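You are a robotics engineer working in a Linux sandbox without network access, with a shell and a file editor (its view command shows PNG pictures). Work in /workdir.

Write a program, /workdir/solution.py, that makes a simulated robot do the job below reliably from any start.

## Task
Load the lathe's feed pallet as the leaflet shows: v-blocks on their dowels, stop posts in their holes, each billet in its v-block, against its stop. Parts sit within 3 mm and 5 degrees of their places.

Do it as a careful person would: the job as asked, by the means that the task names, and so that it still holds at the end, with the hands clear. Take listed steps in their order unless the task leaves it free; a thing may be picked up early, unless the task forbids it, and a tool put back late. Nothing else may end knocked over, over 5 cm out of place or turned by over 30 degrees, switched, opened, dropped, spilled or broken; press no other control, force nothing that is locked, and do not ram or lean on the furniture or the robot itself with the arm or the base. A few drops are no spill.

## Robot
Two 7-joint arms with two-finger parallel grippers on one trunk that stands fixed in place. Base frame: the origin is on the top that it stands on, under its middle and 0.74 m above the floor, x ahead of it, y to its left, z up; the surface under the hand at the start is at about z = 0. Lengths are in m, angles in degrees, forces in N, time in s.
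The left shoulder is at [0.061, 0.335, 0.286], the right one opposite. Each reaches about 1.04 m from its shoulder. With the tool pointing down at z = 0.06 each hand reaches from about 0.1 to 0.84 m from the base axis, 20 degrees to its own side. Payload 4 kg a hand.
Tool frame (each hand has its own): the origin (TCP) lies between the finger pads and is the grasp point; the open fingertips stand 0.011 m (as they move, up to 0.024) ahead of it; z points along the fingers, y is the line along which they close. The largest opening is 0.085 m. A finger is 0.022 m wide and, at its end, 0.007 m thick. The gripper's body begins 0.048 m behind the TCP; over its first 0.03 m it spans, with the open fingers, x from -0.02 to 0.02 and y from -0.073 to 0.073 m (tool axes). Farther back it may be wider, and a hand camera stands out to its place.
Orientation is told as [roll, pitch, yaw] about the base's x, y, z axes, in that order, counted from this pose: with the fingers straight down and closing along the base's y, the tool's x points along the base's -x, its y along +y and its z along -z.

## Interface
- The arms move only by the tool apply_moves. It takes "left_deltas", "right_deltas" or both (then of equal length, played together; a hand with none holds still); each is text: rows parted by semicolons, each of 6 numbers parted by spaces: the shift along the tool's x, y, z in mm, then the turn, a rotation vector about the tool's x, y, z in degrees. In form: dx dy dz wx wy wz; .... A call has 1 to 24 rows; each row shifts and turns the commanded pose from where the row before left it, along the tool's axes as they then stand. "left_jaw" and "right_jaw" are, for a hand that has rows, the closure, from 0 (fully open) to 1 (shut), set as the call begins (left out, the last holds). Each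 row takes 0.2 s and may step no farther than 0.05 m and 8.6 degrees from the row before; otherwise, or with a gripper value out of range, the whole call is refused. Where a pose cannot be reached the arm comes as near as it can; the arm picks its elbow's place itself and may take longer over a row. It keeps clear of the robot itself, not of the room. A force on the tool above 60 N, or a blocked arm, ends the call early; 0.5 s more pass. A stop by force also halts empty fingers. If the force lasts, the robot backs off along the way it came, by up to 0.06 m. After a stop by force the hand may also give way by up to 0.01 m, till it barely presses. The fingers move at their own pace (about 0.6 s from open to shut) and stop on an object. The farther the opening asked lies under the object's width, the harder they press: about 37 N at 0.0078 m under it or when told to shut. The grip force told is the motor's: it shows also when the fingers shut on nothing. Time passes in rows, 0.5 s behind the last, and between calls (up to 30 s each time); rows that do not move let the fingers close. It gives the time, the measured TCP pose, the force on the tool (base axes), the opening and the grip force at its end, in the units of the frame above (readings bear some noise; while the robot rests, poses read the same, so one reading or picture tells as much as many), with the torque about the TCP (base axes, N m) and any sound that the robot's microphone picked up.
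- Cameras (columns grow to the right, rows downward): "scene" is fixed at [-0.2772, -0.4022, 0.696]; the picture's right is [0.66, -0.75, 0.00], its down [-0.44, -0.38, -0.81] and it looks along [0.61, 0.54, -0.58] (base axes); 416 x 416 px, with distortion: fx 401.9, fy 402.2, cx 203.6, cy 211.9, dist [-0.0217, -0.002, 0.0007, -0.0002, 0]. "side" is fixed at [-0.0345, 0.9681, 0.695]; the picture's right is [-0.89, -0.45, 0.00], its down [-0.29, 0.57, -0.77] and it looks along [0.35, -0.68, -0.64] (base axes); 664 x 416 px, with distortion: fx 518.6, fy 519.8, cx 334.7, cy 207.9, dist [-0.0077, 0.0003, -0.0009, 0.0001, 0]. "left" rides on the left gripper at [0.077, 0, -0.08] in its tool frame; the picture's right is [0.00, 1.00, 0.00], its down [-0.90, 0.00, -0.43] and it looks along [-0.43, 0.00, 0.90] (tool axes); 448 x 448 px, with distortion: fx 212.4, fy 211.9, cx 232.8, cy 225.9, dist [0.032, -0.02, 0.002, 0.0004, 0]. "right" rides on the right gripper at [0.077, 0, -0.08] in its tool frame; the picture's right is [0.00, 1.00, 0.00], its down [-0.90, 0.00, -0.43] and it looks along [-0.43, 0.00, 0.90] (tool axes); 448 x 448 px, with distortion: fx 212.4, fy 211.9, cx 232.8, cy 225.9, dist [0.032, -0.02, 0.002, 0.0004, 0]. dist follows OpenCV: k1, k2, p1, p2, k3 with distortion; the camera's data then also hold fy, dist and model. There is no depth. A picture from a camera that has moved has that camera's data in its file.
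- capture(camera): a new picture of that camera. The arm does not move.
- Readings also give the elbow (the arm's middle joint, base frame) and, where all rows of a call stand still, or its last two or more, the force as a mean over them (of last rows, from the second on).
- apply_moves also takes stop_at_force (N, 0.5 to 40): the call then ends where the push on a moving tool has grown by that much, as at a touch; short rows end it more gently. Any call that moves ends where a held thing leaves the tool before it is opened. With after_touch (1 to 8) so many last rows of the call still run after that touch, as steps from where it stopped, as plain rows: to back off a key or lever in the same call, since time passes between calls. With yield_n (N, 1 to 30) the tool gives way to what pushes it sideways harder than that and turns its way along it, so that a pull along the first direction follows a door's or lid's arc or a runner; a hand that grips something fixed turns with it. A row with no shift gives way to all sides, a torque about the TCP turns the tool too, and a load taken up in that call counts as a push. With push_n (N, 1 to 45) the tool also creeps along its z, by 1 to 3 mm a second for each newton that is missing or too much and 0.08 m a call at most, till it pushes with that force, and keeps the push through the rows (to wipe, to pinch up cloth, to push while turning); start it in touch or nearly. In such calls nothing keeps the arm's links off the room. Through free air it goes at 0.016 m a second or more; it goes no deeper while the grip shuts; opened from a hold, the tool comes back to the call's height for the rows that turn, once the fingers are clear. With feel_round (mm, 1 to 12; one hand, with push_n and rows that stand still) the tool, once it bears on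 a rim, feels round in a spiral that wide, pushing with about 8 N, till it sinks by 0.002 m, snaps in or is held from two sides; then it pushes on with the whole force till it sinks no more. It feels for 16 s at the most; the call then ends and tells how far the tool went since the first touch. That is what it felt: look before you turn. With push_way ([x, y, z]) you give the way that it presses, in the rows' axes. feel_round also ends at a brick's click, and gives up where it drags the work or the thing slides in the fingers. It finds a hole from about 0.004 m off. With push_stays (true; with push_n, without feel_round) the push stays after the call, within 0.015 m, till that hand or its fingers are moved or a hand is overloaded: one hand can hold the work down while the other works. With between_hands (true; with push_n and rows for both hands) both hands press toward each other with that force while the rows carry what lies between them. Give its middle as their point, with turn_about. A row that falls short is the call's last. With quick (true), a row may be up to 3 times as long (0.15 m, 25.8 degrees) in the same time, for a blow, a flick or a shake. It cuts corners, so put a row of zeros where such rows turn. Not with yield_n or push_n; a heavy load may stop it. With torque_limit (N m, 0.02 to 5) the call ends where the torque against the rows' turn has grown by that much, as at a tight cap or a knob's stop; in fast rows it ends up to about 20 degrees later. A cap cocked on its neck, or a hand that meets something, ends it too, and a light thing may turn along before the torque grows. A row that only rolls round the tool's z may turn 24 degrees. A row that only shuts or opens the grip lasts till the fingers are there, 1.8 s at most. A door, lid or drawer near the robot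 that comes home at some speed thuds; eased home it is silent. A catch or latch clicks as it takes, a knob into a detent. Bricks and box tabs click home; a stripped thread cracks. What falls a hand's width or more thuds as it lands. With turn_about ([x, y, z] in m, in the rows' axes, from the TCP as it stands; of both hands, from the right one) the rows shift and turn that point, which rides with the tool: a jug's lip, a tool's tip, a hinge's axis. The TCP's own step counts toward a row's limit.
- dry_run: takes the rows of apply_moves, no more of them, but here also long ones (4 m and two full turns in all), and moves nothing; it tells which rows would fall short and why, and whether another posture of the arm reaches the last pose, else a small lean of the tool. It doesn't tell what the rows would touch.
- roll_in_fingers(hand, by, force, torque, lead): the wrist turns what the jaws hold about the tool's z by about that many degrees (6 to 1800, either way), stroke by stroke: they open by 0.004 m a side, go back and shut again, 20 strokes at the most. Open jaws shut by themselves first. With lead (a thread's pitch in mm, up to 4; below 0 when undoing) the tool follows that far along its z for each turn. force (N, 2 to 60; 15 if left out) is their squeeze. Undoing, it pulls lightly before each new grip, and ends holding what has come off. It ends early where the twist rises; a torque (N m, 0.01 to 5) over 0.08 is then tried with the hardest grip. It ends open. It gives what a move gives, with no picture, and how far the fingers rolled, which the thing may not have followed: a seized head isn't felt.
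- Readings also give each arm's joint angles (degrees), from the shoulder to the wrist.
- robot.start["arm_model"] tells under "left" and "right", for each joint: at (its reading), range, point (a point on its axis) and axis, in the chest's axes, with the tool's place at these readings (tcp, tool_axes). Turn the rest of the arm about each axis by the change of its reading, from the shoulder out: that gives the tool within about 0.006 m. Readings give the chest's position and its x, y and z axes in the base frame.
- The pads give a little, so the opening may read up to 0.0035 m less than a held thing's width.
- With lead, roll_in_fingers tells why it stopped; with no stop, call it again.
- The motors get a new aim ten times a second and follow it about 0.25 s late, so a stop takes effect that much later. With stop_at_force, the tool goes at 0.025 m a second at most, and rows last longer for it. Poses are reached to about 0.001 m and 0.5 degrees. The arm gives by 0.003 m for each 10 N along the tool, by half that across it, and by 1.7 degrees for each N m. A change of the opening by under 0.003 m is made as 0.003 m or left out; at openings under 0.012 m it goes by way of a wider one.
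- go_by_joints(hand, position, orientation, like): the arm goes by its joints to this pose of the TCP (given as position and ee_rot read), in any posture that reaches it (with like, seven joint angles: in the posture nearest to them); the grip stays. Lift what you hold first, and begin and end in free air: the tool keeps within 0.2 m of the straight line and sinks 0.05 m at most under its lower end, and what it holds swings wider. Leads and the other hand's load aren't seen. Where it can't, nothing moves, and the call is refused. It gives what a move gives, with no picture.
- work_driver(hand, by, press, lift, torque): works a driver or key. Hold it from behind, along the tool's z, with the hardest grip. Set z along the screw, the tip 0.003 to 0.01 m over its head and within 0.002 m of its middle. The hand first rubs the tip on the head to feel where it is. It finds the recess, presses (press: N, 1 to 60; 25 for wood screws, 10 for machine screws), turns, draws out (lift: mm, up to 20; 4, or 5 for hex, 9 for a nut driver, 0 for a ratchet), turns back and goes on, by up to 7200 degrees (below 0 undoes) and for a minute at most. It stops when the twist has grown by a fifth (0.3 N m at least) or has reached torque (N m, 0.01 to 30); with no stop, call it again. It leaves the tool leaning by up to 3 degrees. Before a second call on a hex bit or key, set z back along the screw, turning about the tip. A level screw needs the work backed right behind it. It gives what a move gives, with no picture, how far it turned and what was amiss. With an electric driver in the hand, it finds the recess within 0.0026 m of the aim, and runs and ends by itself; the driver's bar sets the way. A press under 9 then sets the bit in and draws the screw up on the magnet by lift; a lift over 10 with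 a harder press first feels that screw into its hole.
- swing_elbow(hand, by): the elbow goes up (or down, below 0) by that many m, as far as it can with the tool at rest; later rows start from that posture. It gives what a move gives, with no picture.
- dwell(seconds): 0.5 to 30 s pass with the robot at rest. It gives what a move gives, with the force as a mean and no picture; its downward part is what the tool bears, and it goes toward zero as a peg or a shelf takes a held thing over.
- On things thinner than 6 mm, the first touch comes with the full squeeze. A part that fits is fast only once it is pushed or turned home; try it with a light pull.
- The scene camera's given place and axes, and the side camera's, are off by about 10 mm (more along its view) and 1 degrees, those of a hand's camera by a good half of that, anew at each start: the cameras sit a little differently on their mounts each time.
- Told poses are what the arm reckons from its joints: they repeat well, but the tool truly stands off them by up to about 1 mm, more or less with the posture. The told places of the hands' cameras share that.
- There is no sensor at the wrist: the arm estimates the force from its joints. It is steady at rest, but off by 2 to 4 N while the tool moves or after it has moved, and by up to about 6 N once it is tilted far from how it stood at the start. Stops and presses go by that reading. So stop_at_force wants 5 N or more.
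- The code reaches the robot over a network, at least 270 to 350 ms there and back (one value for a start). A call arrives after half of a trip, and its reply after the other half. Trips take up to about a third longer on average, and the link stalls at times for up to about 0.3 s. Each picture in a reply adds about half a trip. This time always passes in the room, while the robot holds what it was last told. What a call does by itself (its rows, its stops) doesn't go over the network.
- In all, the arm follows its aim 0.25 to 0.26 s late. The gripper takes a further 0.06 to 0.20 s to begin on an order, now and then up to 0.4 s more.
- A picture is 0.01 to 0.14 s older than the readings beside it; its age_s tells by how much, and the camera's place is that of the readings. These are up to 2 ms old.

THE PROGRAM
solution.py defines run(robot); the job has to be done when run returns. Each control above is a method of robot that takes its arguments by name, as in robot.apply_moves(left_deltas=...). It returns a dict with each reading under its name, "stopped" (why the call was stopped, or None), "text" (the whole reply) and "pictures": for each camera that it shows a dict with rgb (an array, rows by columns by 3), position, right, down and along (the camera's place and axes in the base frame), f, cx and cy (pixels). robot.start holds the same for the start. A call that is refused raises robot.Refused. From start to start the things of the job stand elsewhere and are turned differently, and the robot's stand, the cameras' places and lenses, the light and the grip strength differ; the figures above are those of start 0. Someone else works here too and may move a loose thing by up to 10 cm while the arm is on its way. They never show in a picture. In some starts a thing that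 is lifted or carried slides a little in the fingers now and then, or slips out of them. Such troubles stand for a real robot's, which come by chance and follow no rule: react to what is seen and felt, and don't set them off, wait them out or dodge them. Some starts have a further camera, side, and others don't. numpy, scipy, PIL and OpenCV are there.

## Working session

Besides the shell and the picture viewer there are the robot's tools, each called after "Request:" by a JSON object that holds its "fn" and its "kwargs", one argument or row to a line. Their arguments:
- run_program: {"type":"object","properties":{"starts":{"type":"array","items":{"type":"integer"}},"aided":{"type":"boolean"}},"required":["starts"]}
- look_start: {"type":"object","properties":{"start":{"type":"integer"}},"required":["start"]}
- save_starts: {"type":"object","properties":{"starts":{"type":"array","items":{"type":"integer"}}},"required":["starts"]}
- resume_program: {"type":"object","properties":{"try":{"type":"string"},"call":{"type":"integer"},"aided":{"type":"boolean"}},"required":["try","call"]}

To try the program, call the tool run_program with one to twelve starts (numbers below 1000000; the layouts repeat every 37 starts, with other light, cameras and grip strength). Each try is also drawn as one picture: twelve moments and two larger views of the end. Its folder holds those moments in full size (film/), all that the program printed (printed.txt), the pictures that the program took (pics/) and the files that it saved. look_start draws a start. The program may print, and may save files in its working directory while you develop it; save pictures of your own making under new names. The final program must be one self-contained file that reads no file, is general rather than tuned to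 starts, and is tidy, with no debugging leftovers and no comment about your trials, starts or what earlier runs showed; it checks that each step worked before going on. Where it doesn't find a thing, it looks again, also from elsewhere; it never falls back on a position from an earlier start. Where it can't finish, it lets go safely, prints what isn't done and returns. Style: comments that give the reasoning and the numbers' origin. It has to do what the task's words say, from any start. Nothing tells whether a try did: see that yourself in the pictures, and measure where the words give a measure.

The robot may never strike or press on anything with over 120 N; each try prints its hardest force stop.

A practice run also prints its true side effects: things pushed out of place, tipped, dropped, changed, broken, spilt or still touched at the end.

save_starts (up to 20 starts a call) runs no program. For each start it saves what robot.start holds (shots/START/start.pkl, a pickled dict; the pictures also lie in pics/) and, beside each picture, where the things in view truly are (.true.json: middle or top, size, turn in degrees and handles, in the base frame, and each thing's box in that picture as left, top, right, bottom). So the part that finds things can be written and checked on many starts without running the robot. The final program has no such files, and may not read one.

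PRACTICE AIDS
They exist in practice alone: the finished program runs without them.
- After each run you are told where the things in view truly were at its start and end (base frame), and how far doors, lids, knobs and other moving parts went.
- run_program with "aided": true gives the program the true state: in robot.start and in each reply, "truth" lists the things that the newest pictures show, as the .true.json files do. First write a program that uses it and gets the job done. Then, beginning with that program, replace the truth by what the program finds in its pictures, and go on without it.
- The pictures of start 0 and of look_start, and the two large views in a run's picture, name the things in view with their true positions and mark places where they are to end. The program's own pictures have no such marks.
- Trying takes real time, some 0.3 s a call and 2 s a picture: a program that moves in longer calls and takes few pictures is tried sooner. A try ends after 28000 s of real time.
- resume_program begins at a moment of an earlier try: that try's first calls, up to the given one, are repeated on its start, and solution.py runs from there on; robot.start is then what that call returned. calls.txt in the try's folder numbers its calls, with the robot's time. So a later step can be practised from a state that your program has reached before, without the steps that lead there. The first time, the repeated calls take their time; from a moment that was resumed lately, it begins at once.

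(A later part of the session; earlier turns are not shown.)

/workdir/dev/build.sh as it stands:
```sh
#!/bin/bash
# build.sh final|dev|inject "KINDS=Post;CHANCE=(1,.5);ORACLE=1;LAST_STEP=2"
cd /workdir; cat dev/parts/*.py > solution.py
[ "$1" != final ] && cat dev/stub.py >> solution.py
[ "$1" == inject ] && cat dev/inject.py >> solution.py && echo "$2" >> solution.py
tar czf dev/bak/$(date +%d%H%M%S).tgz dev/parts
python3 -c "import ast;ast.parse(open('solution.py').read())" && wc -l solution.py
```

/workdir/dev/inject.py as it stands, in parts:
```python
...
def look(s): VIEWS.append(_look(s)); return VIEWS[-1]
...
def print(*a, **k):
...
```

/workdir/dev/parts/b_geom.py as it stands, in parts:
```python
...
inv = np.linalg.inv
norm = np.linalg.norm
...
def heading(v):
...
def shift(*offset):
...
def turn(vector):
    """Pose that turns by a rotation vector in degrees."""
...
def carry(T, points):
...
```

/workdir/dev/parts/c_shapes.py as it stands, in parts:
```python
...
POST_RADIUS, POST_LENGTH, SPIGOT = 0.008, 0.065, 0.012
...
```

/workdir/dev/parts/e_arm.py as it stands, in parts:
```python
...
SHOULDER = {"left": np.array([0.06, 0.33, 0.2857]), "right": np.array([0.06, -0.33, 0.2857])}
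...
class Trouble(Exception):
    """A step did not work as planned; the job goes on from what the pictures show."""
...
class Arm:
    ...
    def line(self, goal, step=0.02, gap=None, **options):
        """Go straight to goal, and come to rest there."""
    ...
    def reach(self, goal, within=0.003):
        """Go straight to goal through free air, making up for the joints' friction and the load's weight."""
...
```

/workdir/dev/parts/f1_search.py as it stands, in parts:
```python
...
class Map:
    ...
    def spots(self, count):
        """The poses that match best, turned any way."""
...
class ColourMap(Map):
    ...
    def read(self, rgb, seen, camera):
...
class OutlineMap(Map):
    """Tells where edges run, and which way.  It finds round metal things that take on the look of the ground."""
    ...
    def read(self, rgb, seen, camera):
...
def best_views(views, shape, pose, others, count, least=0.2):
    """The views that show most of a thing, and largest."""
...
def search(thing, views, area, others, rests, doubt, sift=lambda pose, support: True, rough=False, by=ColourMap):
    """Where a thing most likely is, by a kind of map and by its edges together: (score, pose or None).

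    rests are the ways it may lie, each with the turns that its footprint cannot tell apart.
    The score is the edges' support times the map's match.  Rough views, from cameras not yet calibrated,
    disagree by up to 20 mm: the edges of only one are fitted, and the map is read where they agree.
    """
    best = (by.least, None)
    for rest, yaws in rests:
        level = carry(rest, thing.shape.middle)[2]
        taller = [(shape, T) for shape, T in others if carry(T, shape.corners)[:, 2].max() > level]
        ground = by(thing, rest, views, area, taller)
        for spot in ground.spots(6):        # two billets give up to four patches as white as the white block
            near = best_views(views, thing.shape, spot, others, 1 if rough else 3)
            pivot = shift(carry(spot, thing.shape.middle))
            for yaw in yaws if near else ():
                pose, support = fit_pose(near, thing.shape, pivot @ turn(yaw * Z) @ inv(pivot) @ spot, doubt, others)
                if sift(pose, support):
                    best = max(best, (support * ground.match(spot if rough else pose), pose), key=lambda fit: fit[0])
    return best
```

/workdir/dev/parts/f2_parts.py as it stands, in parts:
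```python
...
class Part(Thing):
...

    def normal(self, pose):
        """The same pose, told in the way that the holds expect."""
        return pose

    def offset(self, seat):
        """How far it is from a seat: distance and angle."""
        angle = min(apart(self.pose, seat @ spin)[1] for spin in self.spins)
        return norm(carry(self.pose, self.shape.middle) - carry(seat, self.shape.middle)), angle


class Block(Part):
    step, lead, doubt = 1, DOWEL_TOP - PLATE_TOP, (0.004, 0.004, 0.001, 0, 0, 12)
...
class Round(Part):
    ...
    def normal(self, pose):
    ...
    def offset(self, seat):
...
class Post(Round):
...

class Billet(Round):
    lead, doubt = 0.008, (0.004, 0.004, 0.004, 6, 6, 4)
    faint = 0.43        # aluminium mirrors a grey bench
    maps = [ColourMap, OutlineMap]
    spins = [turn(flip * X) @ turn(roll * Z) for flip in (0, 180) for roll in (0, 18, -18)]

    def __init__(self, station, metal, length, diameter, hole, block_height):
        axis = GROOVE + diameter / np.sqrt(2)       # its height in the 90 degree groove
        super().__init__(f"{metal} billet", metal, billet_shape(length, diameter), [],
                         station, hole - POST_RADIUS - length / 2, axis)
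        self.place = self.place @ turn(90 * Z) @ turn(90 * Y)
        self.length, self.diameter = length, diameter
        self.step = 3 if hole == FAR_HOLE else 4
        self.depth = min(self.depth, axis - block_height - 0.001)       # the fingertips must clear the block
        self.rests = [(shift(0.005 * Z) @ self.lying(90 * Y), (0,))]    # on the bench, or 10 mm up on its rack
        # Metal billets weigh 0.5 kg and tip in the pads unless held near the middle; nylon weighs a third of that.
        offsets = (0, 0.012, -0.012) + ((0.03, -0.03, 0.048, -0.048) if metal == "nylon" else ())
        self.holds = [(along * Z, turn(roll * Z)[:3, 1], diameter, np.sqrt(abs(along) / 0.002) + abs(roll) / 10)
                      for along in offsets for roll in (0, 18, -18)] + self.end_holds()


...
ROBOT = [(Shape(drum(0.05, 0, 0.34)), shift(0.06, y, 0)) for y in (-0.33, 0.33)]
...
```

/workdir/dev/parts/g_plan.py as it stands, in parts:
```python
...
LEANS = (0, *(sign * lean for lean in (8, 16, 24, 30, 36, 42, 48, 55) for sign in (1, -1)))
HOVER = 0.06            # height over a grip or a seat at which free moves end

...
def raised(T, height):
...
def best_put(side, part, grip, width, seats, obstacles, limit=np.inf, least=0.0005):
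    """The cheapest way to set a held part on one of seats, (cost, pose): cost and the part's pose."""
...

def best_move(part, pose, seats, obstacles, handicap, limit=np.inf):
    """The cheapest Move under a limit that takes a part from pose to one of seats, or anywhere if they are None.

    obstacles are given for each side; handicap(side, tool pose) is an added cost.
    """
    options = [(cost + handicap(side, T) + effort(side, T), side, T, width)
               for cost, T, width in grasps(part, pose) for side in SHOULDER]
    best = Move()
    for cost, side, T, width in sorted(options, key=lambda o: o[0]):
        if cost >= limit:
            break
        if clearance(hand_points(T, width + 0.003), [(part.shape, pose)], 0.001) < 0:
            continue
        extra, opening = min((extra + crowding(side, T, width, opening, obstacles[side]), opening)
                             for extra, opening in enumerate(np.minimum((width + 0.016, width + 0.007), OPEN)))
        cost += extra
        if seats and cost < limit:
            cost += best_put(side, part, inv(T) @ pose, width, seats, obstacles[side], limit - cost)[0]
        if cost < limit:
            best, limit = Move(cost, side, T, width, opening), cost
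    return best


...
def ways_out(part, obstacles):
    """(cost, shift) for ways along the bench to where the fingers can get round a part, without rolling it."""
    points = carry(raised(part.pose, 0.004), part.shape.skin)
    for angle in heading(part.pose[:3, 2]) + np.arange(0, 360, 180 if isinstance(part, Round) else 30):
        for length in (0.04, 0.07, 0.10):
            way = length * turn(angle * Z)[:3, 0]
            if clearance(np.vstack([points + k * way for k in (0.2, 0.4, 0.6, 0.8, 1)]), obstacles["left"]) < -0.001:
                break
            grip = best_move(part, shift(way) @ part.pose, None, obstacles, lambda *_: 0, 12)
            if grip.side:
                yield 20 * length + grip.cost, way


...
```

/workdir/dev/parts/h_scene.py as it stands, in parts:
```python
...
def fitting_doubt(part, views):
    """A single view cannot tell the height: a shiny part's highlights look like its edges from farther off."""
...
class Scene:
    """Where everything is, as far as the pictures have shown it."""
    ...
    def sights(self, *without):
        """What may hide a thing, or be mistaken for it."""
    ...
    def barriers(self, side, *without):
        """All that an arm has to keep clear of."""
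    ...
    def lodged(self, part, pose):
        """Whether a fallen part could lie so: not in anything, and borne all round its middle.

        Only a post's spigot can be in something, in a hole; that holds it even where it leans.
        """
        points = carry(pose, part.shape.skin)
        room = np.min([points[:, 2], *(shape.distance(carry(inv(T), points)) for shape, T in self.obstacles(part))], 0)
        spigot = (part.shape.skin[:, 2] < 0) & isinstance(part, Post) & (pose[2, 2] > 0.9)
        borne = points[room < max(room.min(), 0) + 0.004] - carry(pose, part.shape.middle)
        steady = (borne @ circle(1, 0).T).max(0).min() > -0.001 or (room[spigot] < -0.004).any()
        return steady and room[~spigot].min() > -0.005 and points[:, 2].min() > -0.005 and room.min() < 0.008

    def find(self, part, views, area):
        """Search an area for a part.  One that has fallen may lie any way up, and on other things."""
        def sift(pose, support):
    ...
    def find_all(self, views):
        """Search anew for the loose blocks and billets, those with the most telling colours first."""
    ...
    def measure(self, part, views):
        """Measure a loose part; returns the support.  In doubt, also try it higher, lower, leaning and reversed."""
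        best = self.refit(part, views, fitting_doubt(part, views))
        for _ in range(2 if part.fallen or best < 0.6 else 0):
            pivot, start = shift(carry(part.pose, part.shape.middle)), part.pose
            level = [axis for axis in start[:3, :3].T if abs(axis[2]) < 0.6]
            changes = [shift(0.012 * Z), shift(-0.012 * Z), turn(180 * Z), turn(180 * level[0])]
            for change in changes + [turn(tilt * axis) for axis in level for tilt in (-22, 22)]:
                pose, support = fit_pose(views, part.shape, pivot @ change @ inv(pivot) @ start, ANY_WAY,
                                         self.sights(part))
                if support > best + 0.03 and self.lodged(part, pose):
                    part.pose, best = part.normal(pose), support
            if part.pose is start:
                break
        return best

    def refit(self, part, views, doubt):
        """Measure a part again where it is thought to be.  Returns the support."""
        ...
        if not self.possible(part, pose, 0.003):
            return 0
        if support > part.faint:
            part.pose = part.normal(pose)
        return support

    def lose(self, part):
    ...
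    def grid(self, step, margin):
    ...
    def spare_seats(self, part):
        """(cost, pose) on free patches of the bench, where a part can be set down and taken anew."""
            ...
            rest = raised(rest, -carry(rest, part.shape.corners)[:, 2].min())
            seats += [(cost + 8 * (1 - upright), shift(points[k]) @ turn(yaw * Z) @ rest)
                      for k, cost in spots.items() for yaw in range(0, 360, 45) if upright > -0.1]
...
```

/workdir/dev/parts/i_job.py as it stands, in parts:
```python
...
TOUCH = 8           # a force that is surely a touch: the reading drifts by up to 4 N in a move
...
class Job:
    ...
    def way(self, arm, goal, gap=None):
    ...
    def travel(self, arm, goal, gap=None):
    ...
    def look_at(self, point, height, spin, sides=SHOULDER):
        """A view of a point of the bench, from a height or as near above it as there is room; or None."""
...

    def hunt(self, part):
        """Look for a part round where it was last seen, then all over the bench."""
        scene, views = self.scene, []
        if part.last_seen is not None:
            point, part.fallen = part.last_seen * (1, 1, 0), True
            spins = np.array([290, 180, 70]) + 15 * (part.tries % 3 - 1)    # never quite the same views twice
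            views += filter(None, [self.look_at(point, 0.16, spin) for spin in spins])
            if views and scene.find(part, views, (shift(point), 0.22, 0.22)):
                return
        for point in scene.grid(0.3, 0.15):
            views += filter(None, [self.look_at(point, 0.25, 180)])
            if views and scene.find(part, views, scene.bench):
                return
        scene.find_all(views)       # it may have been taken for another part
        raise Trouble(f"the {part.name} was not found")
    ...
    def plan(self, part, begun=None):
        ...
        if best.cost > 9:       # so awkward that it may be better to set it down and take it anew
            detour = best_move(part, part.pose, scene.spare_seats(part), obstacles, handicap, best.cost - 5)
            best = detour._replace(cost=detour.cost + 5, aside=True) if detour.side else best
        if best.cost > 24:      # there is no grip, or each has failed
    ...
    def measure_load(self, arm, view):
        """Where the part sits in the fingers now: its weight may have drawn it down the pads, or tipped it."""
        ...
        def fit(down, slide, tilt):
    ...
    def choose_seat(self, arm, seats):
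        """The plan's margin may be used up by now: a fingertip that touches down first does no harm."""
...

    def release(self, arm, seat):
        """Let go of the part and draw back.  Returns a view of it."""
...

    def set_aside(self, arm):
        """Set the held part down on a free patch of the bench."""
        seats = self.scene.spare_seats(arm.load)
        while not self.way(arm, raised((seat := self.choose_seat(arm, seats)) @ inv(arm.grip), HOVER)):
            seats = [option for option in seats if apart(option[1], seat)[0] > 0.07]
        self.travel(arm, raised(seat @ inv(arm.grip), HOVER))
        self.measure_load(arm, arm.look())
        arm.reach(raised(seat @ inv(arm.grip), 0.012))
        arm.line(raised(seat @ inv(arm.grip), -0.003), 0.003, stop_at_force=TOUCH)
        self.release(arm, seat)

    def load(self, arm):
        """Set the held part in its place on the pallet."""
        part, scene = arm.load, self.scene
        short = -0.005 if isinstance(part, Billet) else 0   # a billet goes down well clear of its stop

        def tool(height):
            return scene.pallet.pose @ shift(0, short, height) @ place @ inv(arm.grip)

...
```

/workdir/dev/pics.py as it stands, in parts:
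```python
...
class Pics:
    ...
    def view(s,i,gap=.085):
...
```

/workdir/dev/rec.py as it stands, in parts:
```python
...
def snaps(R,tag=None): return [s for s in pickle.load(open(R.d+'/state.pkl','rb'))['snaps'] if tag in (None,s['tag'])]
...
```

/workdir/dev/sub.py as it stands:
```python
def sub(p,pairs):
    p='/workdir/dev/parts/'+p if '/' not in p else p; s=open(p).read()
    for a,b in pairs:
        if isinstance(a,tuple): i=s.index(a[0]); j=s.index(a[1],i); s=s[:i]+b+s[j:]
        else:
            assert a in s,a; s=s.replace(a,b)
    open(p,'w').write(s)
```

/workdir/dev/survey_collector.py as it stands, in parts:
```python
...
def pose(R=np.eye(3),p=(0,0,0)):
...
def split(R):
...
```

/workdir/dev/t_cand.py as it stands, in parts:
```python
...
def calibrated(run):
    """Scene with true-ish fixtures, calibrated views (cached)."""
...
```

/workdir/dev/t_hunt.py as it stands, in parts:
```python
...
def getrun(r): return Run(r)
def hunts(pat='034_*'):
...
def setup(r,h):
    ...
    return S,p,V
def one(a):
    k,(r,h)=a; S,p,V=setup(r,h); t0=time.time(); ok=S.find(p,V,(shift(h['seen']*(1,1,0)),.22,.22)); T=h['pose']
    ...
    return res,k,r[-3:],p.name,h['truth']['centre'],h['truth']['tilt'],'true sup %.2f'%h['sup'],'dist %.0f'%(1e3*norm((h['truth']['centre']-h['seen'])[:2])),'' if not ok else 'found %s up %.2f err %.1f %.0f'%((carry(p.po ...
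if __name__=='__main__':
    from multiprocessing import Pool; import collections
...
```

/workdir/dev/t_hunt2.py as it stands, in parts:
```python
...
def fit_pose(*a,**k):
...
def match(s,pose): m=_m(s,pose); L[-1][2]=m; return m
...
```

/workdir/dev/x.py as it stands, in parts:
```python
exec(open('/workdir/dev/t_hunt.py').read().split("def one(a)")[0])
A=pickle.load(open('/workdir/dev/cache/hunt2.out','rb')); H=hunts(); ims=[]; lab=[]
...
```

View /workdir/dev/a.png

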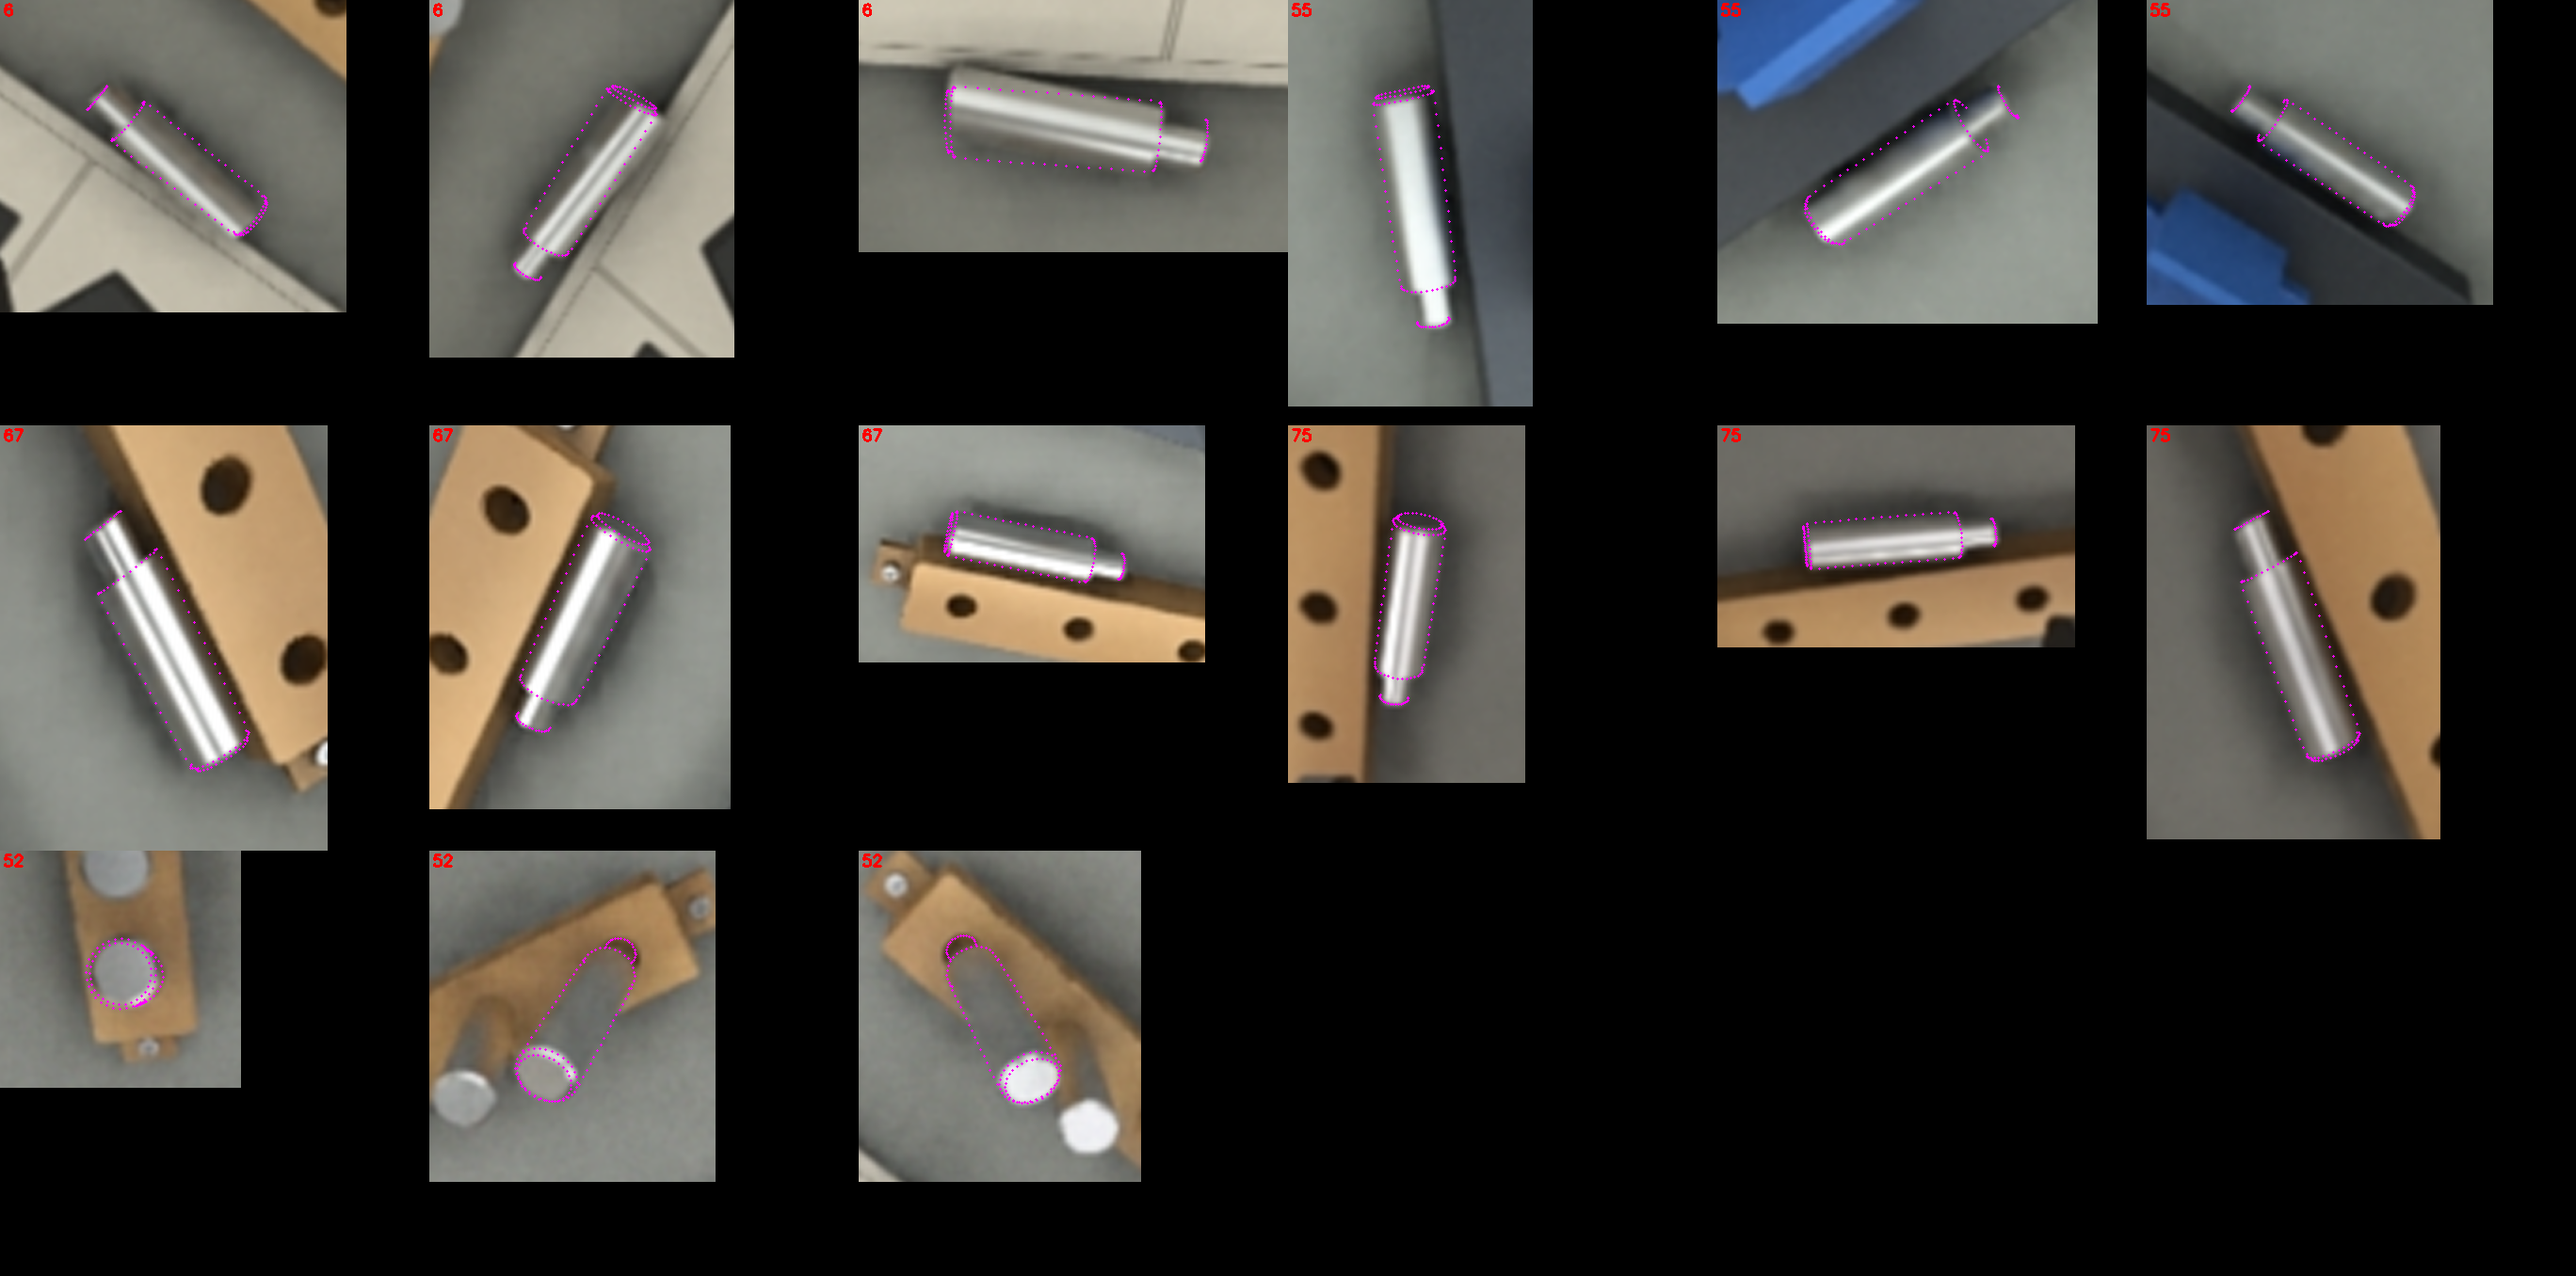

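```bash
cd /workdir; cat > dev/t_meas0.py <<'E'
# cache the search's pose (before measuring) for each labelled hunt
exec(open('/workdir/dev/t_hunt.py').read().split("def one(a)")[0])
Scene.measure=lambda s,p,v:1
def one(a):
    S,p,V=setup(*a); S.find(p,V,(shift(a[1]['seen']*(1,1,0)),.22,.22)); return p.pose
if __name__=='__main__':
    from multiprocessing import Pool
    with Pool(2) as P: A=P.map(one,hunts(),2)
    pickle.dump(A,open('/workdir/dev/cache/found.pkl','wb'))
E
time python3 dev/t_meas0.py
cat > dev/t_meas.py <<'E'
exec(open('/workdir/dev/t_hunt.py').read().split("def one(a)")[0])
F=pickle.load(open('/workdir/dev/cache/found.pkl','rb'))
def one(a):
    k,(r,h)=a; S,p,V=setup(r,h); R=getrun(r)
    if F[k] is None: return None
    def err(): 
        d=carry(p.pose,p.shape.middle)-h['truth']['centre']; return (round(1e3*norm(d[:2]),1),round(1e3*d[2],1),round(p.offset(h['pose'])[1]))
    p.pose=F[k]; e0=err(); s1=S.measure(p,best_views(V,p.shape,p.pose,S.sights(p,S.pallet),3,0)); e1=err()
    nxt=[s for s in snaps(R,'refit') if s['call']>h['last']][:1]; e2=None; s2=0
    if nxt and nxt[0]['part']==h['part']:
        W=[R.view(i) for i in R.caps if h['last']<i<=nxt[0]['call']][-2:]
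        if len(W)==2: s2=S.measure(p,W); e2=err()
    return k,h['truth']['tilt'],e0,e1,e2,round(s1,2),round(s2,2)
if __name__=='__main__':
    from multiprocessing import Pool
    with Pool(2) as P: A=[a for a in P.map(one,list(enumerate(hunts())),2) if a]
    bad=lambda e:e and (e[0]>3 or abs(e[1])>3.5 or e[2]>9)
    for a in A:
        if any(map(bad,a[2:5])): print(*[tuple(map(float,x)) if isinstance(x,tuple) else x for x in a])
    for j in (2,3,4):
        E=np.abs([a[j] for a in A if a[j]]); print(len(E),'bad',sum(bool(bad(a[j])) for a in A),np.percentile(E,(50,90),axis=0).T.tolist())
E
time python3 dev/t_meas.py
```

```text
1 90 (0.5, 0.7, 1.0) (0.5, 0.6, 1.0) (3.2, -3.6, 0.0) 0.67 0.64
2 90 (3.1, 1.2, 1.0) (0.6, -1.6, 1.0) (0.6, -1.6, 1.0) 0.68 0
6 90 (5.0, 2.1, 177.0) (5.6, -1.4, 6.0) (3.5, -2.1, 6.0) 0.62 0.67
8 90 (3.1, 1.9, 3.0) (3.4, -1.8, 4.0) (1.7, 0.6, 1.0) 0.67 0.62
11 101 (0.4, -1.7, 4.0) (0.4, -2.3, 4.0) (4.0, -0.3, 4.0) 0.59 0.64
13 101 (3.2, -1.4, 8.0) (2.6, -1.5, 6.0) (0.3, -0.9, 8.0) 0.66 0.62
16 90 (2.4, 0.1, 1.0) (2.4, -0.4, 1.0) (3.5, 1.5, 3.0) 0.65 0.61
23 90 (3.2, 1.0, 1.0) (3.2, -1.6, 2.0) (3.1, 0.1, 11.0) 0.63 0.54
39 90 (3.9, 3.2, 7.0) (4.1, 1.3, 7.0) (9.1, -0.3, 5.0) 0.66 0.65
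55 90 (124.0, 0.8, 85.0) (124.3, 4.0, 87.0) (121.7, -0.4, 95.0) 0.6 0.63
57 90 (1.5, 0.0, 1.0) (1.7, -1.1, 1.0) (1.3, 4.0, 2.0) 0.63 0.67
61 90 (4.0, 3.4, 179.0) (2.9, -0.9, 2.0) (0.8, 1.4, 6.0) 0.59 0.65
67 90 (0.2, 1.6, 3.0) (6.0, 2.0, 4.0) (3.3, 0.4, 1.0) 0.72 0.83
74 90 (1.7, 0.2, 10.0) (1.7, -0.4, 10.0) (2.6, 3.0, 7.0) 0.66 0.62
75 90 (2.5, 3.0, 1.0) (4.9, 5.7, 2.0) (3.0, -0.3, 3.0) 0.69 0.68
75 bad 9 [[0.9, 3.020000000000002], [0.8, 2.1], [1.0, 5.0]]
75 bad 8 [[1.1, 2.960000000000001], [1.2, 2.3], [1.0, 4.6000000000000085]]
73 bad 9 [[1.0, 3.0799999999999996], [0.9, 2.1], [2.0, 5.799999999999997]]
real	4m22.450s
user	8m34.181s
sys	0m2.294s

real	1m59.753s
user	3m53.869s
sys	0m0.624s
```

```bash
cd /workdir; cp -r dev/parts /tmp/parts_v0; cat > dev/x.py <<'E'
import sys; sys.path.insert(0,'/workdir/dev')
from sub import sub
sub('f2_parts.py',[
(('''    def normal(self, pose):
        if self.fallen and''','''class Billet'''),'''    def normal(self, pose):
        """A fallen post that seems nearly upright, or nearly flat on the bench, is quite so."""
        middle, axis = carry(pose, self.shape.middle), pose[:3, 2]
        if self.fallen and axis[2] > 0.975:
            return shift(middle - self.shape.middle)
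        if self.fallen and abs(axis[2]) < 0.15 and middle[2] < POST_RADIUS + 0.005:
            return shift(*middle[:2], POST_RADIUS) @ turn(heading(axis) * Z) @ turn(90 * Y) @ shift(-self.shape.middle)
        return super().normal(pose)


''')])
E
python3 dev/x.py; python3 dev/t_meas.py | tail -12
cat > dev/x.py <<'E'
import sys; sys.path.insert(0,'/workdir/dev')
from sub import sub
sub('h_scene.py',[
('''        best = self.refit(part, views, fitting_doubt(part, views))
''','''        flat = isinstance(part, Post) and (abs(part.pose[2, 2]) < 1e-6 or part.pose[2, 2] > 0.9999)
        best = self.refit(part, views, (0.002, 0.002, 0.0005 + 0.003 * part.pose[2, 2], 0.3, 0.3, 3) if flat else fitting_doubt(part, views))
'''),('support > best + 0.03 and self.lodged','support > best + 0.07 and self.lodged')])
E
python3 dev/x.py; sed -i 's/p.pose=F\[k\];/p.pose=p.normal(F[k]);/' dev/t_meas.py; python3 dev/t_meas.py | tail -16
```

```text
16 90 (2.4, 0.1, 1.0) (2.4, 0.0, 1.0) (3.5, 0.0, 1.0) 0.65 0.61
18 90 (1.1, 0.4, 1.0) (1.1, 0.0, 1.0) (3.8, 0.0, 1.0) 0.55 0.45
23 90 (3.2, 1.0, 1.0) (3.2, 0.0, 0.0) (3.1, -0.0, 11.0) 0.63 0.54
39 90 (3.9, 3.2, 7.0) (4.1, 0.0, 2.0) (1.1, 0.0, 3.0) 0.66 0.64
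55 90 (124.0, 0.8, 85.0) (124.3, 0.0, 87.0) (119.5, 0.0, 94.0) 0.6 0.63
61 90 (4.0, 3.4, 179.0) (2.7, 0.0, 1.0) (0.8, 0.0, 3.0) 0.6 0.66
67 90 (0.2, 1.6, 3.0) (6.0, 0.0, 1.0) (3.1, 0.0, 1.0) 0.72 0.83
74 90 (1.7, 0.2, 10.0) (1.7, 0.0, 10.0) (3.0, 0.0, 8.0) 0.66 0.63
75 90 (2.5, 3.0, 1.0) (4.9, 5.7, 2.0) (3.0, 0.0, 1.0) 0.69 0.68
75 bad 9 [[0.9, 3.020000000000002], [0.8, 2.1], [1.0, 5.0]]
75 bad 10 [[1.1, 2.9200000000000017], [0.0, 1.6600000000000008], [1.0, 4.0]]
73 bad 9 [[0.9, 3.0799999999999996], [0.0, 1.4], [1.0, 3.0]]
6 90 (5.0, 0.0, 179.0) (4.6, 0.0, 178.0) (8.9, 0.0, 173.0) 0.55 0.52
8 90 (3.1, 0.0, 1.0) (2.7, 0.0, 1.0) (2.0, 0.0, 1.0) 0.66 0.62
11 101 (0.4, -6.0, 12.0) (0.4, -6.0, 12.0) (1.6, -0.3, 2.0) 0.59 0.64
12 101 (2.4, -6.0, 12.0) (2.5, -6.0, 12.0) (1.4, -6.0, 12.0) 0.63 0.62
13 101 (3.2, -1.4, 8.0) (2.6, -1.5, 6.0) (0.3, -0.9, 8.0) 0.66 0.62
23 90 (3.2, 0.0, 1.0) (3.1, 0.0, 1.0) (3.4, 0.0, 1.0) 0.63 0.47
39 90 (3.9, 0.0, 1.0) (4.5, 0.0, 3.0) (8.8, 0.0, 4.0) 0.66 0.63
55 90 (124.0, 0.0, 85.0) (124.2, 0.0, 86.0) (127.8, 0.0, 86.0) 0.6 0.58
56 90 (0.9, 0.0, 3.0) (2.6, 0.0, 1.0) (4.1, 0.0, 4.0) 0.7 0.64
58 90 (1.9, 0.0, 1.0) (1.4, 0.0, 0.0) (3.2, 0.0, 1.0) 0.64 0.68
61 90 (4.0, 0.0, 179.0) (2.7, 0.0, 1.0) (0.5, 0.0, 2.0) 0.6 0.63
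67 90 (0.2, 0.0, 1.0) (2.4, 0.0, 3.0) (3.1, 0.0, 1.0) 0.68 0.83
74 90 (1.7, 0.0, 10.0) (1.6, 0.0, 10.0) (3.3, 0.0, 8.0) 0.66 0.64
75 bad 11 [[0.9, 3.020000000000002], [0.0, 1.4600000000000009], [1.0, 4.0]]
75 bad 7 [[1.0, 2.7], [0.0, 1.5], [1.0, 3.6000000000000085]]
73 bad 9 [[0.9, 3.0599999999999996], [0.0, 1.3799999999999997], [1.0, 3.799999999999997]]
```

```bash
cd /workdir; cp /tmp/parts_v0/h_scene.py dev/parts/h_scene.py; cat > dev/x.py <<'E'
import sys; sys.path.insert(0,'/workdir/dev')
from sub import sub
sub('f2_parts.py',[('POST_RADIUS + 0.005:','POST_RADIUS + 0.0045:')])
sub('h_scene.py',[('''        points = carry(pose, part.shape.skin)
        room = np.min(''','''        pose = part.normal(pose)
        points = carry(pose, part.shape.skin)
        room = np.min(''')])
E
python3 dev/x.py; python3 dev/t_hunt2.py '034_*' 55 56 52 32 6 | cut -c1-300 | head; cat > dev/x.py <<'E'
exec(open('/workdir/dev/t_hunt.py').read().split("def one(a)")[0])
H=hunts(); S,p,V=setup(*H[55]); h=H[55][1]; T=h['pose']
others=S.sights(p,S.pallet); rest=p.rests[0][0]
M=OutlineMap(p,rest,V,(shift(h['seen']*(1,1,0)),.22,.22),others)
print('true match',M.match(T),carry(T,p.shape.middle)*1e3)
for s in M.spots(8): print(carry(s,p.shape.middle)*1e3,M.match(s))
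E
python3 dev/x.py
```

```text
Counter({'ok': 3, 'WRONG': 1, 'MISS': 1}) time [ 9.55 11.32]
WRONG 55 stop post 3 [0.254, 0.013, 0.008] 90 found [ 230. -108.    8.] up 0.00 err 122.9 85
MISS 52 stop post 1 [0.464, 0.122, 0.044] 20 
false: [(55, np.False_, np.float64(0.6), 0.22, [230.0, -109.0, 8.0]), (56, np.False_, np.float64(0.63), 0.25, [229.0, -108.0, 9.0])]
sup lying true [0.63 0.63 0.66] 0.63 false 0.45 [0.   0.26 0.45 0.61 0.64]
sup upright true [0.73] 0.73 false 0.5 [0.43 0.45 0.5  0.61 0.65]
match lying true [0.24 0.38 0.39] 0.38 false 0.2 [0.   0.18 0.2  0.22 0.25]
match upright true [0.14] 0.14 false 0.13 [0.12 0.12 0.13 0.16 0.18]
product lying true [0.15 0.24 0.25] 0.24 false 0.08 [0.   0.04 0.08 0.13 0.16]
product upright true [0.1] 0.1 false 0.05 [0.04 0.05 0.05 0.06 0.06]
true match 0.3750109258878598 [253.41  12.37   7.6 ]
[252.28  14.86   8.  ] 0.4379828222980742
[ 228.28 -109.14    8.  ] 0.26470716183411214
```

```bash
cd /workdir; cat > dev/x.py <<'E'
import sys; sys.path.insert(0,'/workdir/dev')
from sub import sub
sub('f1_search.py',[
(('''            for yaw in yaws if near else ():''','''    return best

'''),'''            for start in [pivot @ turn(yaw * Z) @ inv(pivot) @ spot for yaw in yaws if near]:
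                # Other things' edges can draw a free fit off to where it cannot be; then a tighter one is tried.
                fits = (fit_pose(near, thing.shape, start, np.multiply(doubt, k), others) for k in (1, 0.3))
                for pose, support in itertools.islice((fit for fit in fits if sift(*fit)), 1):
                    best = max(best, (support * ground.match(spot if rough else pose), pose), key=lambda fit: fit[0])
''')])
sub('i_job.py',[
(('    def hunt(self','        scene.find_all(views)       # it may'),'''    def hunt(self, part):
        """Look for a part round where it was last seen, then farther and farther off, all over the bench."""
        scene, views = self.scene, []
        points = list(scene.grid(0.3, 0.15))
        if part.last_seen is not None:
            last, part.fallen = part.last_seen * (1, 1, 0), True
            points = sorted([last, *points], key=lambda point: norm(point - last))
        spins = np.array([290, 180, 70]) + 15 * (part.tries % 3 - 1)        # never quite the same views twice
        for point in points:
            views += filter(None, [self.look_at(point, 0.16, spin) for spin in spins])
            if views and scene.find(part, views, (shift(point), 0.22, 0.22)):
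                return
'''),
(('    def set_aside(self','        self.measure_load(arm, arm.look())\n        arm.reach(raised(seat'),'''    def set_aside(self, arm):
        """Set the held part down on a free patch of the bench, in the way that leads on most easily."""
        part, scene = arm.load, self.scene
        seats, obstacles = scene.spare_seats(part), {side: scene.barriers(side) for side in SHOULDER}
        onward = [(0, scene.seat(part))] + [(cost + DETOUR, seat) for cost, seat in seats if cost < ON_SIDE]
        puts = [best_put(arm.side, part, arm.grip, arm.width, [seat], obstacles[arm.side], least=-0.002)
                for seat in seats]
        least, seat = np.inf, None
        for cost, pose in sorted(puts, key=lambda put: put[0])[:24]:
            if cost < least and self.way(arm, raised(pose @ inv(arm.grip), HOVER)):
                cost += min(24, best_move(part, part.normal(pose), onward, obstacles, limit=least - cost).cost)
                least, seat = (cost, pose) if cost < least else (least, seat)
        if seat is None:
            raise Trouble(f"there is no room to set the {part.name} down")
        part.failures.append((arm.side, seat @ inv(arm.grip)))      # till it proves to be within reach
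        self.travel(arm, raised(seat @ inv(arm.grip), HOVER))
        part.failures.pop()
'''),
('best.cost - 5)','best.cost - DETOUR)'),('detour.cost + 5,','detour.cost + DETOUR,'),
])
sub('g_plan.py',[
('def best_move(part, pose, seats, obstacles, handicap, limit=np.inf):','def best_move(part, pose, seats, obstacles, handicap=lambda side, T: 0, limit=np.inf):'),
('None, obstacles, lambda *_: 0, 12)','None, obstacles, limit=12)'),
('''HOVER = 0.06 ''','''DETOUR, ON_SIDE = 5, 8  # the costs of setting a part down on the way, and of laying it on its side; 1 is a 25 degree lean
HOVER = 0.06 ''')])
sub('h_scene.py',[('cost + 8 * (1 - upright)','cost + ON_SIDE * (1 - upright)')])
E
python3 dev/x.py; grep -n "choose_seat" dev/parts/*; python3 dev/t_hunt2.py '034_*' 55 56 52 32 6 | cut -c1-300 | head -4; cat dev/t_fallen.py; cat dev/t_cand.py | head -30
```

```text
dev/parts/i_job.py:250:    def choose_seat(self, arm, seats):
dev/parts/i_job.py:308:            place = inv(scene.pallet.pose) @ self.choose_seat(arm, [(0, scene.seat(part))])
Counter({'ok': 3, 'WRONG': 1, 'MISS': 1}) time [10.84 13.05]
WRONG 55 stop post 3 [0.254, 0.013, 0.008] 90 found [254.  19.   8.] up 0.00 err 6.9 1
MISS 52 stop post 1 [0.464, 0.122, 0.044] 20 
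false: [(55, np.False_, np.float64(0.6), 0.22, [230.0, -109.0, 8.0]), (56, np.False_, np.float64(0.63), 0.25, [229.0, -108.0, 9.0]), (6, np.False_, np.float64(0.45), 0.32, [449.0, -61.0, 27.0])]
# planning Monte Carlo for fallen parts: python t_fallen.py post|billet N
exec(open('/workdir/dev/t_cand.py').read().split("def one(run)")[0])
import collections
class Dummy:
    def __init__(s,side): s.side=side; s.aim=from_polar(side,(.34,0,.4,0,0,180))
def settle(S,p,T):
    """lowest height at which it is clear"""
    obs=S.obstacles(p)
    for h in np.arange(0,.06,.001):
        U=raised(T,h)
        if clearance(carry(U,p.shape.skin),obs,.01)>-.0003: return U,h
    return None,None
def case(a):
    run,seed,kind=a; rng=np.random.default_rng(seed); S,V,P=calibrated(run); J=Job.__new__(Job); J.scene=S; J.arms={h:Dummy(h) for h in SHOULDER}; J.working=J.arms['left']
    for t in truth(layout(run)):
        for p in S.parts:
            if p.name==t['name'] and isinstance(p,Billet): p.pose=p.normal(tpose(t))
    posts=[p for p in S.parts if isinstance(p,Post)]
    for post,y in zip(posts,RACK_HOLES): post.pose=S.rack.pose@shift(0,y,RACK_TOP)
    group=posts if kind=='post' else [p for p in S.parts if isinstance(p,Billet)]; k=rng.integers(5); p=group[k]
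    for q in S.parts[:S.parts.index(p)]: q.pose,q.done=S.seat(q),True
    for _ in range(200):
        c=carry(S.rack.pose,np.array([rng.uniform(-.28,.09),rng.uniform(-.2,.2),0]))
        edge=rng.random()<.6; yaw=heading(S.rack.pose[:3,1])+180*rng.integers(2)+rng.normal()*20 if edge else rng.uniform(0,360)
        T=shift(c)@turn(yaw*Z)@p.lying(90*Y); U,h=settle(S,p,T)
        if U is None: continue
        if h>0 and clearance(carry(U,p.shape.middle)[None]-(p.shape.barrel[0]+.002)*Z,S.obstacles(p))>.001: continue
        if edge:      # roll it till it touches something
            d=U[:3,1]*rng.choice([-1,1])
            for n in range(60):
                if clearance(carry(shift(.001*d)@U,p.shape.skin),S.obstacles(p),.01)<-.0004: break
                U=shift(.001*d)@U
            else: continue
            if h>0 and clearance(carry(U,p.shape.middle)[None]-(p.shape.barrel[0]+.002)*Z,S.obstacles(p))>.001: continue
        break
    p.pose,p.fallen=p.normal(U),True; t0=time.time(); m=J.plan(p)
    how='none' if not m.side else 'drag' if m.drag is not None else ('aside' if m.aside else 'direct')+' %.0f'%(m.width*1e3)*bool(m.width>.06)
    return how,run,seed,p.name,(carry(inv(S.rack.pose),carry(U,p.shape.middle))*1e3).round().tolist(),(carry(inv(S.pallet.pose),carry(U,p.shape.middle))*1e3).round().tolist()[:2],round(wrap(heading(U[:3,2])-heading(S.pallet.pose[:3,0]))),round(m.cost,1),round(time.time()-t0)
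if __name__=='__main__':
    from multiprocessing import Pool
    R=sorted(os.path.basename(f)[:-4] for f in glob.glob('/workdir/dev/cache/0*.pkl')); R=list({layout(r):r for r in R}.values())
    seeds=range(int(sys.argv[2])) if len(sys.argv)==3 else map(int,sys.argv[2:])
    C=collections.Counter(); ts=[]
    with Pool(2) as p:
        for r in p.imap_unordered(case,[(R[s%len(R)],s,sys.argv[1]) for s in seeds]):
            C[r[0]]+=1; ts.append(r[-1])
            if r[0]=='none' or len(sys.argv)>3: print(*r,flush=True)
    print(len(R),'layouts',dict(C),'time',np.percentile(ts,(50,100)))
import os; os.environ['OMP_NUM_THREADS']=os.environ['OPENBLAS_NUM_THREADS']='1'
exec(open('/workdir/dev/pics.py').read()); cv2.setNumThreads(1)
def calibrated(run):
    """Scene with true-ish fixtures, calibrated views (cached)."""
    P=Pics(run); f=f'/workdir/dev/cache/{run}.pkl'; S=Scene()
    if not os.path.exists(f):
        V=[P.view(i) for i in range(8)]; k=8
        if P.view(8).side=='left':
            if len(P.fs)<20: return None
            k=14; V+=[P.view(i) for i in range(8,14)]
        if not S.find_fixtures(V): return None
        for side in('right','left'):
            vs=[]
            for n in (4,2):
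                while n and k<len(P.fs) and P.view(k).side==side: vs.append(P.view(k)); k+=1; n-=1
                if not vs: return None
                for flip in (0,180):
                    m,pose,sup=fit_mount(vs,S.pallet.shape,S.pallet.pose@turn(flip*Z))
                    if sup>.7: break
                if sup>.7: break
            P.M[side].mount,S.pallet.pose=m,pose; V+=vs; print(run,side,'%.2f'%sup,len(vs),flush=True) if sup<.78 else 0
        S.refine_fixtures(V)
        pickle.dump((k,P.M['left'].mount,P.M['right'].mount,S.pallet.pose,S.rack.pose,[T for s,T in S.fixtures if s is LEAFLET]),open(f,'wb'))
    k,P.M['left'].mount,P.M['right'].mount,S.pallet.pose,S.rack.pose,L=pickle.load(open(f,'rb')); S.furnish(L)
    for post, y in zip([part for part in S.parts if isinstance(part, Post)], RACK_HOLES): post.pose = S.rack.pose @ shift(0, y, RACK_TOP)
    return S,[P.view(i) for i in range(k)],P
def one(run):
    c=calibrated(run)
    if c is None: print('skip',run); return []
    S,V,P=c; out=[]
```

```bash
cd /workdir; cat > dev/x.py <<'E'
import sys; sys.path.insert(0,'/workdir/dev')
from sub import sub
sub('i_job.py',[
(('    def choose_seat(self','    def release(self'),''),
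('''            place = inv(scene.pallet.pose) @ self.choose_seat(arm, [(0, scene.seat(part))])
''','''            seat = self.put(arm, (0, scene.seat(part)))[1]
            if seat is None:
                raise Trouble(f"held as it is, the {part.name} cannot be set in its place")
            place = inv(scene.pallet.pose) @ seat
'''),
('''    def release(self''','''    def put(self, arm, seat):
        """How to set the load on a seat.  The plan's margin may be used up: a fingertip may touch down first."""
        return best_put(arm.side, arm.load, arm.grip, arm.width, [seat], self.scene.barriers(arm.side), least=-0.002)

    def release(self'''),
(('        puts = [best_put(','        least, seat = np.inf'),''),
('sorted(puts, key=lambda put: put[0])[:24]','sorted((self.put(arm, seat) for seat in seats), key=lambda put: put[0])[:24]'),
('''        least, seat = np.inf, None''','''        least, best = np.inf, None'''),
('least, seat = (cost, pose) if cost < least else (least, seat)\n        if seat is None:','least, best = (cost, pose) if cost < least else (least, best)\n        if best is None:'),
(('        part.failures.append((arm.side, seat @','    def load(self'),'''        part.failures.append((arm.side, best @ inv(arm.grip)))      # till it proves to be within reach
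        self.travel(arm, raised(best @ inv(arm.grip), HOVER))
        part.failures.pop()
        self.measure_load(arm, arm.look())
        arm.reach(raised(best @ inv(arm.grip), 0.012))
        arm.line(raised(best @ inv(arm.grip), -0.003), 0.003, stop_at_force=TOUCH)
        self.release(arm, best)

'''),
])
E
python3 dev/x.py; sed -n '/def put/,/def load/p' dev/parts/i_job.py; time python3 dev/t_begin.py 033_start1052 033_start1047 033_start1051 033_start1056; ls dev/cache | wc -l
```

```text
    def put(self, arm, seat):
        """How to set the load on a seat.  The plan's margin may be used up: a fingertip may touch down first."""
        return best_put(arm.side, arm.load, arm.grip, arm.width, [seat], self.scene.barriers(arm.side), least=-0.002)

    def release(self, arm, seat):
        """Let go of the part and draw back.  Returns a view of it."""
        part, start = arm.load, arm.aim
        arm.fingers(min(arm.width + 0.008, OPEN))
        arm.load, part.held, part.fallen, part.pose = None, False, False, part.normal(seat)
        arm.follow([backed(start, h) for h in (0.005, 0.012, 0.02, 0.03, 0.04, 0.04)])
        view = arm.look()
        arm.line(backed(start, HOVER))
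        return view

    def set_aside(self, arm):
        """Set the held part down on a free patch of the bench, in the way that leads on most easily."""
        part, scene = arm.load, self.scene
        seats, obstacles = scene.spare_seats(part), {side: scene.barriers(side) for side in SHOULDER}
        onward = [(0, scene.seat(part))] + [(cost + DETOUR, seat) for cost, seat in seats if cost < ON_SIDE]
        least, best = np.inf, None
        for cost, pose in sorted((self.put(arm, seat) for seat in seats), key=lambda put: put[0])[:24]:
            if cost < least and self.way(arm, raised(pose @ inv(arm.grip), HOVER)):
                cost += min(24, best_move(part, part.normal(pose), onward, obstacles, limit=least - cost).cost)
                least, best = (cost, pose) if cost < least else (least, best)
        if best is None:
            raise Trouble(f"there is no room to set the {part.name} down")
        part.failures.append((arm.side, best @ inv(arm.grip)))      # till it proves to be within reach
        self.travel(arm, raised(best @ inv(arm.grip), HOVER))
        part.failures.pop()
        self.measure_load(arm, arm.look())
        arm.reach(raised(best @ inv(arm.grip), 0.012))
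        arm.line(raised(best @ inv(arm.grip), -0.003), 0.003, stop_at_force=TOUCH)
        self.release(arm, best)

    def load(self, arm):
033_start1052 fixtures only 
033_start1047 fixtures only 
033_start1051 fixtures only 
033_start1056 fixtures only 
79Traceback (most recent call last):
  File "/workdir/dev/t_begin.py", line 31, in <module>
    print('fixture scores',np.percentile(A,(0,5,50),axis=0)); print('mount true/flip/+st/-st/7deg/20mm',np.percentile(W,(0,50,100),axis=0)) if W else 0
                           ~~~~~~~~~~~~~^^^^^^^^^^^^^^^^^^^
    return _quantile_unchecked(
        a, q, axis, out, overwrite_input, method, keepdims, weights)
    return _ureduce(a,
                    func=_quantile_ureduce_func,
    ...<5 lines>...
                    overwrite_input=overwrite_input,
                    method=method)
    r = func(a, **kwargs)
    result = _quantile(arr,
                       quantiles=q,
    ...<2 lines>...
                       out=out,
                       weights=wgt)
    slices_having_nans = np.isnan(arr[-1, ...])
                                  ~~~^^^^^^^^^
IndexError: index -1 is out of bounds for axis 0 with size 0

real	0m4.205s
user	0m6.831s
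sys	0m0.272s
```

```bash
cd /workdir; cat > dev/x.py <<'E'
exec(open('/workdir/dev/t_cand.py').read().split("def one(run)")[0])
def one(r): calibrated(r)
if __name__=='__main__':
    from multiprocessing import Pool
    with Pool(2) as p: p.map(one,[d.split('/')[-1] for d in glob.glob('/workdir/runs/033_*')])
E
python3 dev/x.py; sed -i "s/    print('fixture scores'.*/    print('done',len(R))/" dev/t_begin.py; time python3 dev/t_begin.py $(cd runs; ls -d 033_*)
```

```text
done 12
real	1m18.656s
user	2m34.108s
sys	0m0.522s
```

```bash
cd /workdir
dev/build.sh inject "KINDS=Post;CHANCE=(1,.3);ORACLE=0;LAST_STEP=2"
```

```text
2137 solution.py
```

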